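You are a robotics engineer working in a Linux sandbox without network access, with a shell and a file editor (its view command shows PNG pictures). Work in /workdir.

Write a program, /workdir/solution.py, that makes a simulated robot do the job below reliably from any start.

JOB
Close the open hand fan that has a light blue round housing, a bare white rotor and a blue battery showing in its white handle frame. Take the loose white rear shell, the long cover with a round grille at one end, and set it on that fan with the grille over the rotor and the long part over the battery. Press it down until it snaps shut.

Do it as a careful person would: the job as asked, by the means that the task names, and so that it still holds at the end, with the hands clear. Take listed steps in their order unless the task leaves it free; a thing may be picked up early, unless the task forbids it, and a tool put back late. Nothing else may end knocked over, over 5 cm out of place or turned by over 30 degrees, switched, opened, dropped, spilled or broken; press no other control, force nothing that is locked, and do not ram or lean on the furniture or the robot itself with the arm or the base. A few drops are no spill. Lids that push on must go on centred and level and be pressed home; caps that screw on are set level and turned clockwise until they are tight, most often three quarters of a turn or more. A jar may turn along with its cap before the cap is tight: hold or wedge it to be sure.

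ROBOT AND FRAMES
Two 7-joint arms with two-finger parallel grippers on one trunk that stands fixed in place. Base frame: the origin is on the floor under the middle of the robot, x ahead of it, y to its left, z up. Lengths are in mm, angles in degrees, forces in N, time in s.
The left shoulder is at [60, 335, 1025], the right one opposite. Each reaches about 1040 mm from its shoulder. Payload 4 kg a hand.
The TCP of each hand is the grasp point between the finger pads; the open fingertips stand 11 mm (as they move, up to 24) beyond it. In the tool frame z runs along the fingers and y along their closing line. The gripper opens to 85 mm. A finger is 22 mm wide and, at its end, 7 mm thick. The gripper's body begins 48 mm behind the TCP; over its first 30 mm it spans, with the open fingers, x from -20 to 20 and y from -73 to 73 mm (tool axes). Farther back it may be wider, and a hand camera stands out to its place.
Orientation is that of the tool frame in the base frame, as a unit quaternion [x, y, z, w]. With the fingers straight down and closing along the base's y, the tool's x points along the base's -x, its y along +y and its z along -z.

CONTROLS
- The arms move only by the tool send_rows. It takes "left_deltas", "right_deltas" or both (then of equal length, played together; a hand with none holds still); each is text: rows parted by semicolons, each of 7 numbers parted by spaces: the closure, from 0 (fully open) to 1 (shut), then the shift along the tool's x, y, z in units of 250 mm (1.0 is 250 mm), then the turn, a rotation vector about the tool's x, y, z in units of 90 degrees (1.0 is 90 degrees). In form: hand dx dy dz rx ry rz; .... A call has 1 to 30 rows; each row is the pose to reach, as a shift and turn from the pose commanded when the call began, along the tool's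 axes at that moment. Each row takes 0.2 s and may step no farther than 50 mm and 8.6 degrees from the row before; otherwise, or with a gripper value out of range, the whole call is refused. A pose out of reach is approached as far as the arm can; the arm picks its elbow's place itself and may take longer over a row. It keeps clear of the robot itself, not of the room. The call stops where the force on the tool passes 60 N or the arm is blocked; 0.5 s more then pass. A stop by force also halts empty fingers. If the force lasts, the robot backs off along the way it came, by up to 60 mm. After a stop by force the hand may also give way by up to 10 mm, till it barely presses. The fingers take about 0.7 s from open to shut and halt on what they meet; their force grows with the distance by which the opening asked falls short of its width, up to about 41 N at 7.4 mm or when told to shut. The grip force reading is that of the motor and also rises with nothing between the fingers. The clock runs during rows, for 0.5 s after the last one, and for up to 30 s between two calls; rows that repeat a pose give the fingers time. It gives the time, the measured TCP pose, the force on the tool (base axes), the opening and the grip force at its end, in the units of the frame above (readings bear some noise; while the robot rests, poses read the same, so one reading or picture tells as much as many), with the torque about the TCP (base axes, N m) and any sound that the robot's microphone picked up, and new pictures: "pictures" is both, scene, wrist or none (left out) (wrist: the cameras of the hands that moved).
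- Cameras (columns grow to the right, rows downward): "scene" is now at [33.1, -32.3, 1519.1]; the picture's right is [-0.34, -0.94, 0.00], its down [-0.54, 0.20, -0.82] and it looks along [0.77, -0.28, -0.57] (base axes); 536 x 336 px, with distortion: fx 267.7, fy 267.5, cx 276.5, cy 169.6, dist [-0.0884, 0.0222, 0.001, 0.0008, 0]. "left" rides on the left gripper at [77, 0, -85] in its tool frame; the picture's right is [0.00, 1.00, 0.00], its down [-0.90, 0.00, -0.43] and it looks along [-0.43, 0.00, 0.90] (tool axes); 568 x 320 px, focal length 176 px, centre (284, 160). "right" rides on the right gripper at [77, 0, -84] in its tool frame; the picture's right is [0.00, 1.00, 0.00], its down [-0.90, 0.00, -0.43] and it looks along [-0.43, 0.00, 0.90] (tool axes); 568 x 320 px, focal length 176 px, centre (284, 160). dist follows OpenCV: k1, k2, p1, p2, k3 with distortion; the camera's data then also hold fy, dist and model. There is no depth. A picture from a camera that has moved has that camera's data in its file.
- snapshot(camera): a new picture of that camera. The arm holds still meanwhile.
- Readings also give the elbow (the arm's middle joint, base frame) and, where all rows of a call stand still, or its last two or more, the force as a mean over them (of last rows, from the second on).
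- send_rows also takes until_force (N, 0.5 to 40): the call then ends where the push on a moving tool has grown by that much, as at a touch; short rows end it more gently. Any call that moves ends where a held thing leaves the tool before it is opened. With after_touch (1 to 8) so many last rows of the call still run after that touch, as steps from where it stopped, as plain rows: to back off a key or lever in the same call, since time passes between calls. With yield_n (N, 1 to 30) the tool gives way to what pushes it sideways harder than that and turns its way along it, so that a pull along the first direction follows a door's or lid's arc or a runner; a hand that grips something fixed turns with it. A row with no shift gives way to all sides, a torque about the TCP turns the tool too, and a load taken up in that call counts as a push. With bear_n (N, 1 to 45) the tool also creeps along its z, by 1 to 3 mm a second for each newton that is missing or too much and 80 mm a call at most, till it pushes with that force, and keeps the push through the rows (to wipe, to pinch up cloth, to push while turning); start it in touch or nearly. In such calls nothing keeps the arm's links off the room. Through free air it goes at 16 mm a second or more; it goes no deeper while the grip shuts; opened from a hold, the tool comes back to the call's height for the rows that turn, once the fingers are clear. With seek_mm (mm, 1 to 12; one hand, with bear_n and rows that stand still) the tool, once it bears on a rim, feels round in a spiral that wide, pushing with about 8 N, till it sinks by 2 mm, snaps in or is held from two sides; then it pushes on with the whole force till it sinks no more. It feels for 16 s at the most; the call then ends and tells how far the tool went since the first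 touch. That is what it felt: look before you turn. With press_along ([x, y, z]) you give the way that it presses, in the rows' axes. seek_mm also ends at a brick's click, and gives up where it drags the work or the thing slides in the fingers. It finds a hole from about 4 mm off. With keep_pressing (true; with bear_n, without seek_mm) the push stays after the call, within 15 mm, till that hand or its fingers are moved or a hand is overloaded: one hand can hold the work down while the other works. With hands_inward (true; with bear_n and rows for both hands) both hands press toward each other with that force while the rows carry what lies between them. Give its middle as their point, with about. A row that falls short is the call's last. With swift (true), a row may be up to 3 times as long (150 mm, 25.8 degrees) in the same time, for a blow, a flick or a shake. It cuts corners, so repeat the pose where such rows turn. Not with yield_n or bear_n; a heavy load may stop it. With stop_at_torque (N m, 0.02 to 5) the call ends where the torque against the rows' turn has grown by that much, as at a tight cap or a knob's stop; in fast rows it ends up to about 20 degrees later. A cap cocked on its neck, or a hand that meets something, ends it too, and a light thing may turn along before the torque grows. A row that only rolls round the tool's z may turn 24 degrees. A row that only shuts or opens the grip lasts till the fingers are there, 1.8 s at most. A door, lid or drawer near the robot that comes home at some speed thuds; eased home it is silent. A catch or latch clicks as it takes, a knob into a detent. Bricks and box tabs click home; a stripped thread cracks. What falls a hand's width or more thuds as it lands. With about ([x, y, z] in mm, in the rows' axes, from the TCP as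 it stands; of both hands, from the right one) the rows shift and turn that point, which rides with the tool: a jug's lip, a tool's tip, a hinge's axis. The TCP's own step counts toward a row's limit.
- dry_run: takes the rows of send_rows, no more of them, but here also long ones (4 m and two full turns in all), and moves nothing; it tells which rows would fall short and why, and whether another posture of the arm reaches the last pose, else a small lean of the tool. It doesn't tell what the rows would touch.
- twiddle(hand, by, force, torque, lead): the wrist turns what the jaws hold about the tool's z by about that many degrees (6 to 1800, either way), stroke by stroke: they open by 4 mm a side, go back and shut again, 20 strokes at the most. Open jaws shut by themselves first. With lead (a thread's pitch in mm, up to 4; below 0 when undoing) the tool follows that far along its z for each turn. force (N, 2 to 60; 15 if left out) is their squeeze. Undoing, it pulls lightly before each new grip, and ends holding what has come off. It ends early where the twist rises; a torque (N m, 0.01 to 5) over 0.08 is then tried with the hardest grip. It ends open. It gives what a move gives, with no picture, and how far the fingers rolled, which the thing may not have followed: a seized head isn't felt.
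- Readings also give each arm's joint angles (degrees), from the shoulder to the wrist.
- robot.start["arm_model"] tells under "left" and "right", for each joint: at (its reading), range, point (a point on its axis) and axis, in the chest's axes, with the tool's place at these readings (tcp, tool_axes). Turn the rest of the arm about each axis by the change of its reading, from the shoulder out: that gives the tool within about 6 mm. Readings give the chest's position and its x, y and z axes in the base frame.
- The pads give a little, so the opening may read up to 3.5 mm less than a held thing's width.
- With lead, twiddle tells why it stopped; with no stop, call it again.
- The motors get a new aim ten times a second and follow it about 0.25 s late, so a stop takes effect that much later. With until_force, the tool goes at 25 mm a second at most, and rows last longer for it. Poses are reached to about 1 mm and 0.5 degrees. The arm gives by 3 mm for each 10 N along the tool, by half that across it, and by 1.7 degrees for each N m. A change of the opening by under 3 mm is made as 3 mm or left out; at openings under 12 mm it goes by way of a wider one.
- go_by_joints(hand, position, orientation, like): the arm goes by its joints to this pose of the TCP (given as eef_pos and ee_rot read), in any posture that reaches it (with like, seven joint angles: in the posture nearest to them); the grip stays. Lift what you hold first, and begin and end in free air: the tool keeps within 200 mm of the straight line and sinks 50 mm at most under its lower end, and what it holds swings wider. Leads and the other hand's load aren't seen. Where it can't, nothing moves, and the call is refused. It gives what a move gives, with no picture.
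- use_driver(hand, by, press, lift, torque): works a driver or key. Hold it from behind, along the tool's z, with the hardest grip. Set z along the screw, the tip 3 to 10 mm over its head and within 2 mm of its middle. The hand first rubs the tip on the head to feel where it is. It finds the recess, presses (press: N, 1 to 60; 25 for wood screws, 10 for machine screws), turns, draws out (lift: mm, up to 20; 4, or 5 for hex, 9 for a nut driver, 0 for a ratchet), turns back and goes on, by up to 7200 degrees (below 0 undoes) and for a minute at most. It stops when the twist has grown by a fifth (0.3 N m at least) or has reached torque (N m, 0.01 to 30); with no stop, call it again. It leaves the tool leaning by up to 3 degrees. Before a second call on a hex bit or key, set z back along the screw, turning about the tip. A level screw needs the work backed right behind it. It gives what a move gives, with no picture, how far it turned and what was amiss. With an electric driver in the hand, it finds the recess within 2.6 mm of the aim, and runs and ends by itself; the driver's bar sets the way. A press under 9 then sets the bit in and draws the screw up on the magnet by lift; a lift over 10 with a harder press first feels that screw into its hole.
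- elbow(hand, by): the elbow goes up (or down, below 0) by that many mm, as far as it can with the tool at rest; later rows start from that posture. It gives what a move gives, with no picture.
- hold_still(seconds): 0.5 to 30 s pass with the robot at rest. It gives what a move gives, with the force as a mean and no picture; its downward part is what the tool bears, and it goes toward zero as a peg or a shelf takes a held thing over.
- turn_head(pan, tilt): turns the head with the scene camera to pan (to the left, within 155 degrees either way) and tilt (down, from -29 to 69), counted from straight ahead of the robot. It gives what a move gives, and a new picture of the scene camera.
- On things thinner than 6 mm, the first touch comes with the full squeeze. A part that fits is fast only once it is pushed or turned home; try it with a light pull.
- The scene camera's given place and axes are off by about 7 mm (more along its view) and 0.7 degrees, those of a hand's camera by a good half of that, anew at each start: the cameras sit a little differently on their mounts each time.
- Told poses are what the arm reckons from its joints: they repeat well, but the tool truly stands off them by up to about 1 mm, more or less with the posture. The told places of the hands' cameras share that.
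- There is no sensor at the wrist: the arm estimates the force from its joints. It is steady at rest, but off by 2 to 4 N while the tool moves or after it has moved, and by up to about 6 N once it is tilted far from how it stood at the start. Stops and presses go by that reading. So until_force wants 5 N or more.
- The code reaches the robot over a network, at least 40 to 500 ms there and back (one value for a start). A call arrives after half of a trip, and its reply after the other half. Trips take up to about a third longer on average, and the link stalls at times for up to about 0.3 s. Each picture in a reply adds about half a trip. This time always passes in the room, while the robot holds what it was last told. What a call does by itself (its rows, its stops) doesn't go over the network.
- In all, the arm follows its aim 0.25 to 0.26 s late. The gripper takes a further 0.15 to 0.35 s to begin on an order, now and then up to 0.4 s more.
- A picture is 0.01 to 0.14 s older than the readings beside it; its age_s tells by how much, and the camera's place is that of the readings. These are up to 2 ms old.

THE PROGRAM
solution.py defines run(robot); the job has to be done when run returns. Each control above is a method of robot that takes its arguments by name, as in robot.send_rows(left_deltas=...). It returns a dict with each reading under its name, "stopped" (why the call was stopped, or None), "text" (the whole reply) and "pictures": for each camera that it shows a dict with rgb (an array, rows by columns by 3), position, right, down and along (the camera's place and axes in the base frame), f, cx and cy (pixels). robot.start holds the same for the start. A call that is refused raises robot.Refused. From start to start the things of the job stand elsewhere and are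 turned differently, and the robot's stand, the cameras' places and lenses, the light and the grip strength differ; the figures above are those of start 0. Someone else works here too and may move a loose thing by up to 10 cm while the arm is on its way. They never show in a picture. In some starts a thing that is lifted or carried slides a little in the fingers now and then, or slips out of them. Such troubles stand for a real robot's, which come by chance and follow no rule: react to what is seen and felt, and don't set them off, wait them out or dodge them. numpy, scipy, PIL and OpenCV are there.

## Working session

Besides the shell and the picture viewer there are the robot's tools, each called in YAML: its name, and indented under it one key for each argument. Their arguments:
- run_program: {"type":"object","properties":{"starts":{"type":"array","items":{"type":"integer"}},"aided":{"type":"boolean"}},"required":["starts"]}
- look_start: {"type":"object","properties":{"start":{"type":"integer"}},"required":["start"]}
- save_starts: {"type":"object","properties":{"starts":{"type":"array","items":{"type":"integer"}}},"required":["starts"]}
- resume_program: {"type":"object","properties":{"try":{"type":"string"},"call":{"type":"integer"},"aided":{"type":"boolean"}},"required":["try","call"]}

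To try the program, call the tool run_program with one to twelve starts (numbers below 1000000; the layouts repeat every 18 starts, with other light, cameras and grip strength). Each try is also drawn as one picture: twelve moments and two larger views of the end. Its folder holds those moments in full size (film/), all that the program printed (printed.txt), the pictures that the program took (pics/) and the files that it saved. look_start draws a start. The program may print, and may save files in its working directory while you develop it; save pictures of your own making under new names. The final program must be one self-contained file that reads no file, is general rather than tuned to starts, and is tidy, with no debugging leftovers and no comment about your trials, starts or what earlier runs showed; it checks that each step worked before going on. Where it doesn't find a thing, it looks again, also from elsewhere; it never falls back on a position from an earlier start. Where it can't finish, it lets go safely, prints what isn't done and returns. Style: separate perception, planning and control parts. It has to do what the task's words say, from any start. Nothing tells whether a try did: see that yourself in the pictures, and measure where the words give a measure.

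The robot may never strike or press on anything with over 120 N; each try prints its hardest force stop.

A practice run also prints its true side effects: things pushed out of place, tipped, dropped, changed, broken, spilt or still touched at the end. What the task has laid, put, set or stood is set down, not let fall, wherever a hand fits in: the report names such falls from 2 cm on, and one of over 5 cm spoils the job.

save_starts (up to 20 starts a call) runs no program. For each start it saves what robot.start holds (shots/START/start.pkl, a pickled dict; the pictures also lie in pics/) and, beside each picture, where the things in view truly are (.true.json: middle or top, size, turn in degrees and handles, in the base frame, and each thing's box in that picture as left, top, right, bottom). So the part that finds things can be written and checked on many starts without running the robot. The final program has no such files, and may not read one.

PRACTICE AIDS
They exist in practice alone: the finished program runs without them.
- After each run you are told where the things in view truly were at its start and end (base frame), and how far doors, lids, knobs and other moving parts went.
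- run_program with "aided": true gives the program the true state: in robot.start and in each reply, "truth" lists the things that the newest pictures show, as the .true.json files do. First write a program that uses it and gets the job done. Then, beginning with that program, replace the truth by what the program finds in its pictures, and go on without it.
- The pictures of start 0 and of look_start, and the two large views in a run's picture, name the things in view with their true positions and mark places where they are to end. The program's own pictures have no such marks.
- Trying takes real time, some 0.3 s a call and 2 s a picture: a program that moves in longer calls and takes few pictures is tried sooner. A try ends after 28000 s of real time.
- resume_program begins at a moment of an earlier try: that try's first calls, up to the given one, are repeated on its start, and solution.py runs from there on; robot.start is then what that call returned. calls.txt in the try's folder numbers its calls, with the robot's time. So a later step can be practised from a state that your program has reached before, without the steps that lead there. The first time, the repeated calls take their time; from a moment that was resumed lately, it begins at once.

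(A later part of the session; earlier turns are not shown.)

```bash
cd /workdir && sed -n 420,862p dev/main.py
```

```text
    near = best_of(fit_shape(shape, pose @ turn, sights, spread, prior=pose) for turn in about_middle)
    if near.support > 0.9:
        return near
    slides = carry(turned('z', heading(pose)), lattice((-45, -30, -15, 15, 30, 45), [0], [0]))
    far = best_of(fit_shape(shape, frame(slide) @ pose, sights, spread) for slide in slides)
    if far.support > near.support + 0.03 and distance(far.pose, near.pose) > 7:
        return fit_shape(shape, far.pose, sights, spread)
    return near


def fit_in_hand(view, held):
    """The held shell, which is narrowed by the grip and may have swung or slid between the pads."""
    pads = view.tool @ shifted(z=12)
    local = inverse(pads) @ view.tool @ held
    _, to_camera, hidden = view.sight()
    sights = [(view, to_camera @ pads @ np.diag([1, min(view.opening / 59.5, 1), 1, 1]), hidden)]
    shape, spread = SHELL_IN_HAND.moved(local), (1.5, .7, 1.5, .7, 4, .7)
    for slides in ((0,), (0, -6, 6)):
        best = max((fit_shape(shape, shifted(x, 0, z) @ turned('y', swing), sights, spread)
                    for x in slides for z in slides for swing in (0, -5, 5, -10, -15, -21)),
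                   key=lambda fit: fit.support - 0.015 * distance(fit.pose, np.eye(4)))
        if best.support > 0.7:
            break
    return Fit(pads @ best.pose @ local, best.support)


@dataclass
class Scene:
    """What a survey has shown of the shell."""
    shell: np.ndarray
    posture: Shape    # flat on the bench, or leaning
    in_the_way: bool  # whether it lies on the fan or hides it
    views: list


# ======================================================================== planning

DOWN = frame(turn=Rotation.from_quat([0, 1, 0, 0]))
SHOULDERS = {'left': (60, 335, 1025), 'right': (60, -335, 1025)}
WRIST_BEHIND_TCP = 310
EASY_STRETCH = 690         # from shoulder to wrist
STRIP_TIP = (29.6, -13.2)  # y and z of the tips of the shell's two latch strips
HAND_CORNERS = np.vstack([lattice((57, 77, 97), (-20, 0, 20), (-105, -85, -65)),
                          lattice((-12, 12), (-56, 56), (-10, 11)),
                          lattice((-20, 20), (-78, 78), (-78, -48))])
LOOKOUTS = [(670, 0, 140), (730, 70, 150), (600, -70, 150), (670, 230, 150), (670, -230, 150)]


def lookout_poses(x, y, half_gap):
    """Poses from which the two hand cameras look down on the bench side by side."""
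    return {side: shifted(x, y + sign * half_gap, 1020) @ turned('y', -12) @ DOWN
            for side, sign in (('left', 1), ('right', -1))}


def parking_pose(side):
    return shifted(500, 400 if side == 'left' else -400, 1050) @ DOWN


def tool_at(x, z, lean, tips, azimuth=0.0):
    """The tool in a part's frame, with the fingertips, so far beyond the TCP, at (x, 0, z)."""
    return shifted(x, 0, z) @ turned('z', azimuth) @ turned('y', -lean) @ DOWN @ shifted(z=-tips)


PINCHES = [tool_at(-90, -6, lean, 23.2) for lean in (20, 27, 34)]  # astride both handles
NUDGES = [tool_at(-50, 23, lean, 24) for lean in (20, 27, 34)]     # just behind the shell's head


@dataclass
class Grip:
    """A grip round the shell's head, turned to one side so that the pads miss the latch strips."""
    side: str
    sign: int
    lean: float

    @property
    def tool(self):
        return tool_at(0, 8, self.lean, 19.3, 27 * self.sign)


def stretch(side, tool):
    return np.linalg.norm(carry(tool, [(0, 0, -WRIST_BEHIND_TCP)])[0] - SHOULDERS[side])


def crowding(tool, views):
    """The share of the hand's corners at which no view looks through to the bare bench."""
    corners = carry(tool, HAND_CORNERS)
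    return np.mean(np.max([view.colour_at('bare', corners) for view in views], axis=0) < 0.5)


def grip_cost(grip, places, views):
    tools = [place @ grip.tool for place in places]
    longest = max(stretch(grip.side, tool) for tool in tools)
    crowded = sum(crowding(tool, views) for tool in tools)
    return max(longest - EASY_STRETCH, 0) / 10 + longest / 200 + 8 * crowded + abs(grip.lean - 30) / 8


def rank_grips(places, views, blocked=()):
    """The grips, first those that reach the shell at these places most easily and with most room."""
    def cost(grip):
        failures = sum((other.side == grip.side) + (other.sign == grip.sign) for other in blocked)
        return grip_cost(grip, places, views) + failures

    choices = itertools.product(SHOULDERS, (1, -1), (15, 30, 36, 42))
    return sorted((Grip(*choice) for choice in choices), key=cost)


def first_in_reach(side, fan, tools):
    """The first of these tool poses on the fan that is easy to reach, or else the nearest to that."""
    return min((fan @ tool for tool in tools), key=lambda tool: max(stretch(side, tool), EASY_STRETCH - 10))


def entry_path(sign):
    """Poses of the shell in the fan's frame that lead its two latch strips into their slots.

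    The slots leave hardly any play. So the shell, rolled a little, lowers one strip outside the
    fan's rim and leans it on the rim; this brings the other strip just outside the opposite rim,
    where it drops in as the shell rolls level.
    """
    # The leading tip's distance outside the rim, its height over the seam, and the roll.
    keys = [(2, 5, 4), (2, -2, 4), (2, -2, 4), (-2, -2, 4), (-2, -2, 4),
            (-2.6, -2.3, -0.5), (-2.6, -4.5, 0), (-0.6, -5.5, 0), (-0.6, -5.5, 0)]
    counts = (4, 1, 5, 1, 8, 3, 3, 1)
    steps = keys[:1] + [step for first, last, count in zip(keys, keys[1:], counts)
                        for step in np.linspace(first, last, count + 1)[1:]]
    tip_y, tip_z = STRIP_TIP
    return [shifted(0, sign * (tip_y + out), up) @ turned('x', -sign * roll) @ shifted(0, -sign * tip_y, -tip_z)
            for out, up, roll in steps]


# ======================================================================== control

ATTEMPTS = 8
OPEN = 85.0
HOLDING_WIDTH = 52.0
CARRYING_HEIGHT = 42.0  # of the shell over the fan
RETURN_HEIGHT = 75.0    # the same for a shell that may hang askew
UP = np.array([0.0, 0.0, 1.0])


class Setback(Exception):
    """A step did not work out; the job has to be taken up again from a fresh look."""


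class DeadEnd(Exception):
    """The job cannot be finished from the state that things are in."""


class Hand:
    """One arm with its gripper and its camera."""

    def __init__(self, robot, side):
        self.robot, self.side = robot, side
        self.reply = robot.start
        self.width = OPEN
        self.snapped = False
        self.camera = Camera(robot.start['pictures'][side], self.pose, self.opening)

    @property
    def pose(self):
        return frame(self.reply[f'{self.side}_eef_pos'], Rotation.from_quat(self.reply[f'{self.side}_ee_rot']))

    @property
    def opening(self):
        return self.reply[f'{self.side}_opening']

    @property
    def lift_force(self):
        return self.reply[f'{self.side}_contact_force'][2]

    @property
    def holds_shell(self):
        return self.width == HOLDING_WIDTH and self.opening > HOLDING_WIDTH + 1

    def rows(self, twists):
        rows = [(1 - self.width / OPEN, *twist[:3] / 250, *twist[3:] / 90) for twist in twists]
        return {f'{self.side}_deltas': '; '.join(' '.join(f'{value:.6f}' for value in row) for row in rows)}

    def twists_to(self, poses):
        return [to_twist(inverse(self.pose) @ pose) for pose in poses]

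    def can_reach(self, poses):
        return 'fall short' not in self.robot.dry_run(**self.rows(self.twists_to(poses)))['text']

    def send(self, twists, **options):
        """Plays rows given as twists from the commanded pose; tells whether they ran to their end."""
        self.reply = self.robot.send_rows(**self.rows(twists), **options)
        self.snapped |= 'snap' in (self.reply.get('heard') or '')
        return not self.reply['stopped']

    def glide(self, twist, step, **options):
        """Makes a twist in rows of at most this step; tells whether nothing stopped it."""
        count = int(np.ceil(max(np.linalg.norm(twist[:3]) / step, np.linalg.norm(twist[3:]) / 6, 1)))
        if count < 30:
            return self.send([twist * min(k / count, 1) for k in range(1, count + 2)], **options)
        half = from_twist(twist / 2)
        return (self.glide(twist / 2, step, **options)
                and self.glide(to_twist(inverse(half) @ from_twist(twist)), step, **options))

    def reach(self, goal, step=30.0, **options):
        """Goes to a pose in a straight line; tells whether nothing stopped it."""
        return self.glide(to_twist(inverse(self.pose) @ goal), step, **options)

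    def move(self, goal, step=30.0, **options):
        """Goes to a pose that has to be reached."""
        if not self.reach(goal, step, **options) or distance(self.pose, goal) > 5:
            raise Setback(f'the {self.side} hand did not get where it had to go')

    def shift(self, offset, step=12.0, **options):
        """Shifts the commanded pose by an offset in the base frame."""
        return self.glide(np.r_[self.pose[:3, :3].T @ offset, 0, 0, 0], step, **options)

    def play(self, poses):
        self.send(self.twists_to(poses))

    def set_width(self, width):
        self.width = width
        self.send([np.zeros(6)] * 3)

    def bear_down(self, force):
        self.send([np.zeros(6)] * 8, bear_n=force, press_along=list(self.pose[:3, :3].T @ -UP))

    def look(self):
        picture = self.robot.snapshot(camera=self.side)['pictures'][self.side]
        return self.camera.view(picture, self.pose, self.opening)


class Job:
    """The steps of the job, and what is known between them."""

    def __init__(self, robot):
        self.hands = {side: Hand(robot, side) for side in SHOULDERS}
        self.hand = None   # the hand at work
        self.bench = None  # the height of the bench top
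        self.fan = None    # where the fan was last seen
        self.home = None   # where the shell was last seen lying on the bench
        self.held = None   # the shell in the tool's frame
        self.blocked = []  # the grips with which the hand met something on its way down

    def attempt(self):
        """Does the whole job from a fresh look; raises a Setback where a step fails its check."""
        scene = self.survey()
        if scene.in_the_way:
            self.pick(scene, self.choose_grip(scene, self.home))
            raise Setback('the shell lay askew at the fan and goes back to the bench')
        grip = self.choose_grip(scene, self.fan)
        self.fan = self.measure('fan', FAN, self.fan, grip)
        self.bench = self.fan[2, 3] - FAN.height
        self.pick(scene, grip)
        self.set_on_fan(grip)
        self.square_up()
        self.press()

    def choose_grip(self, scene, goal):
        """Chooses a hand and a grip that can take the shell to the goal, and parks the other hand."""
        above = shifted(z=60)
        way = [above @ goal, above @ scene.shell, scene.shell, above @ scene.shell, above @ goal, goal]
        for grip in rank_grips([scene.shell, goal], scene.views, self.blocked):
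            other = 'left' if grip.side == 'right' else 'right'
            self.hands[other].move(parking_pose(other), 45)
            if self.hands[grip.side].can_reach([place @ grip.tool for place in way]):
                self.hand = self.hands[grip.side]
                return grip
        raise DeadEnd('the shell or the fan is out of reach')

    def look_from(self, poses):
        """A view of each hand from its pose; the hand that makes room for the other goes first."""
        leftward = sum(poses[side][1, 3] - hand.pose[1, 3] for side, hand in self.hands.items()) > 0
        for side in ('left', 'right') if leftward else ('right', 'left'):
            self.hands[side].reach(poses[side], 45)
        return [hand.look() for hand in self.hands.values()]

    def survey(self):
        """Finds the fan and the shell with both hand cameras, from further places if need be."""
        fan_seen = False
        for lookout in LOOKOUTS:
            views = self.look_from(lookout_poses(*lookout))
            for fan in find(FAN, views, np.arange(600, 950, 8))[:1]:
                self.fan, self.bench, fan_seen = fan, fan[2, 3] - FAN.height, True
            if self.fan is None:
                continue
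            for posture in (SHELL,) if self.home is None else (SHELL, LEANING_SHELL):
                shell = find_nearest(posture, views, self.bench, self.fan)
                if shell is None:
                    continue
                in_the_way = self.home is not None and distance(shell, self.fan) < (75 if fan_seen else 120)
                if fan_seen or in_the_way:
                    return Scene(shell, posture, in_the_way, views)
        raise DeadEnd('the shell was not found lying grille up' if fan_seen else 'the fan was not found')

    def measure(self, name, shape, pose, grip):
        """Measures a part from two places on the way down to it, and stays just above it."""
        self.hand.move(pose @ shifted(z=65) @ grip.tool @ shifted(z=-55), 40)
        sights = [self.hand.look().sight()]
        self.hand.move(pose @ shifted(z=45) @ grip.tool)
        sights.append(self.hand.look().sight())
        spread = (8, 8, 8, 0.3 + shape.play / 2, 0.3 + shape.play / 2, 5)
        return self.confirm(name, follow_up(shape, shape.settled(pose), sights, spread))

    @staticmethod
    def confirm(name, fit):
        """The pose of a fit, if the pictures bear it out."""
        if fit.support < 0.5:
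            raise Setback(f'the {name} is not where it was expected')
        return fit.pose

    def pick(self, scene, grip):
        """Takes the shell by its head and lifts it to carrying height."""
        hand = self.hand
        hand.shift(60 * UP, 30)
        shell = self.measure('shell', scene.posture, scene.shell, grip)
        if scene.posture is SHELL and not scene.in_the_way:
            self.home = SHELL.settled(shell)
        if not hand.reach(shell @ grip.tool, 8, until_force=8):
            self.blocked.append(grip)
            raise Setback('the hand met something on its way to the shell')
        fit = fit_shape(SHELL_IN_HAND, shell, [hand.look().sight()], (1, 1, .4, .2, .2, .5), (4, 2, 2))
        self.held = inverse(hand.pose) @ self.confirm('shell', fit)
        hand.set_width(HOLDING_WIDTH)
        self.check_hold()
        hand.shift((self.fan[2, 3] + CARRYING_HEIGHT - shell[2, 3]) * UP, 10)
        self.watch_shell()

    def check_hold(self):
        if not self.hand.holds_shell:
            raise Setback('the shell is not in the hand')

    def watch_shell(self):
        """Measures how the shell lies in the hand; gives the view."""
        self.check_hold()
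        view = self.hand.look()
        self.held = inverse(view.tool) @ self.confirm('shell', fit_in_hand(view, self.held))
        return view

    def carry_to(self, shell, step):
        self.hand.move(shell @ inverse(self.held), step)
        return self.watch_shell()

    def hover(self):
        """Holds the shell over the fan and measures both anew."""
        sights = []
        for height in (CARRYING_HEIGHT, 30):
            view = self.carry_to(self.fan @ shifted(z=height), 20)
            sights.append(view.sight(SHELL.moved(view.tool @ self.held).solids))
            self.fan = self.confirm('fan', follow_up(FAN, self.fan, sights, (3, 3, .2, .1, .1, 3)))

    def enter_slots(self, grip):
        """Leads the latch strips into their slots; tells whether the shell sank in freely."""
        hand = self.hand
        self.hover()
        path = [self.fan @ pose for pose in entry_path(grip.sign)]
        self.carry_to(path[0], 6)
        hand.move(path[0] @ inverse(self.held), 6)
        free_force = hand.lift_force
        hand.play([pose @ inverse(self.held) for pose in path[1:]])
        push = hand.lift_force - free_force
        self.watch_shell()
        miss = to_twist(inverse(path[-1]) @ hand.pose @ self.held)
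        return miss[2] + 0.5 * push < 2 and np.linalg.norm(miss[3:]) < 3

    def set_on_fan(self, grip):
        """Sets the shell down on the fan with its strips in their slots, and lets go."""
        hand = self.hand
        for _ in range(4):
            if self.enter_slots(grip):
                hand.shift(self.fan[:3, :3] @ (-2.5, 0, -4.5), 1)
                hand.set_width(75)
                hand.shift(45 * UP, 10)
                return
            hand.shift(20 * self.fan[:3, 2], 5)
        raise Setback('the latch strips did not go into their slots')

    def square_up(self):
        """Lines the two handles up by pinching both at once, so that the shell's tail drops in."""
        hand = self.hand
        sights = [hand.look().sight()]
        hand.width = 60
        hand.move(shifted(z=66) @ first_in_reach(hand.side, self.fan, PINCHES))
        sights.append(hand.look().sight())
        pose = self.confirm('covered fan', follow_up(COVERED, self.fan, sights, (3, 3, 1, .5, 2, 3)))
        self.fan = FAN.resting(*pose[:2, 3], self.bench, heading(pose))
        hand.move(first_in_reach(hand.side, self.fan, PINCHES), 8, until_force=8)
        hand.set_width(30)
        pinched = hand.opening
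        hand.set_width(55)
        hand.shift(45 * UP, 10)
        if not 32 < pinched < 37:
            raise Setback('the shell does not lie in line with the fan')

    def press(self):
        """Nudges the shell forward until its head drops over the fan's lip, then presses it shut."""
        hand = self.hand
        behind_head = first_in_reach(hand.side, self.fan, NUDGES)
        hand.width = 0
        hand.move(shifted(z=15) @ behind_head, 12)
        hand.move(behind_head, 5, until_force=8)
        hand.shift(14 * self.fan[:3, 0], 0.8, until_force=8)
        hand.shift(-4 * self.fan[:3, 0], 2)
        if not hand.shift(-16 * UP, 2, until_force=5):
            for force in (12, 17, 20, 23, 27, 32, 38):
                hand.bear_down(force)
                if hand.snapped:
                    return
        raise Setback('the shell did not snap shut')

    def put_back(self):
        """Sets the shell down where it lay on the bench."""
        hand, level = self.hand, self.fan[2, 3] + RETURN_HEIGHT
        shell = hand.pose @ self.held
        if distance(shell, self.home) > 30:
            hand.shift(max(level - shell[2, 3], 0) * UP)
            hand.reach(shifted(z=level - self.home[2, 3]) @ self.home @ inverse(self.held), 20)
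        hand.reach(shifted(z=-2) @ self.home @ inverse(self.held), 5, until_force=5)

    def withdraw(self):
        """Puts the shell back if it is still held, and lifts the hand clear."""
        hand = self.hand
        if hand is None:
            return
        if hand.holds_shell:
            self.put_back()
        if hand.width > 0:
            hand.set_width(OPEN)
        hand.shift(max(self.bench + 200 - hand.pose[2, 3], 0) * UP, 20)
        hand.set_width(OPEN)
        self.hand = None


def run(robot):
    job = Job(robot)
    for _ in range(ATTEMPTS):
        try:
            job.attempt()
        except (Setback, robot.Refused) as setback:
            print(f'Setback: {setback}.')
        except DeadEnd as reason:
            print(f'Giving up: {reason}.')
            break
        finally:
            job.withdraw()
        if any(hand.snapped for hand in job.hands.values()):
            print('The shell has snapped shut on the fan.')
            return
    print('Not done: the shell is not snapped onto the fan.')
```

```bash
cd /workdir && cp dev/main.py solution.py && python3 -m py_compile solution.py && rm -rf __pycache__ && grep -nE "open\(|pickle|truth|np\.load|imread|imwrite|savez" solution.py; wc -l solution.py; tail -5 solution.py
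```

```text
862 solution.py
            job.withdraw()
        if any(hand.snapped for hand in job.hands.values()):
            print('The shell has snapped shut on the fan.')
            return
    print('Not done: the shell is not snapped onto the fan.')
```

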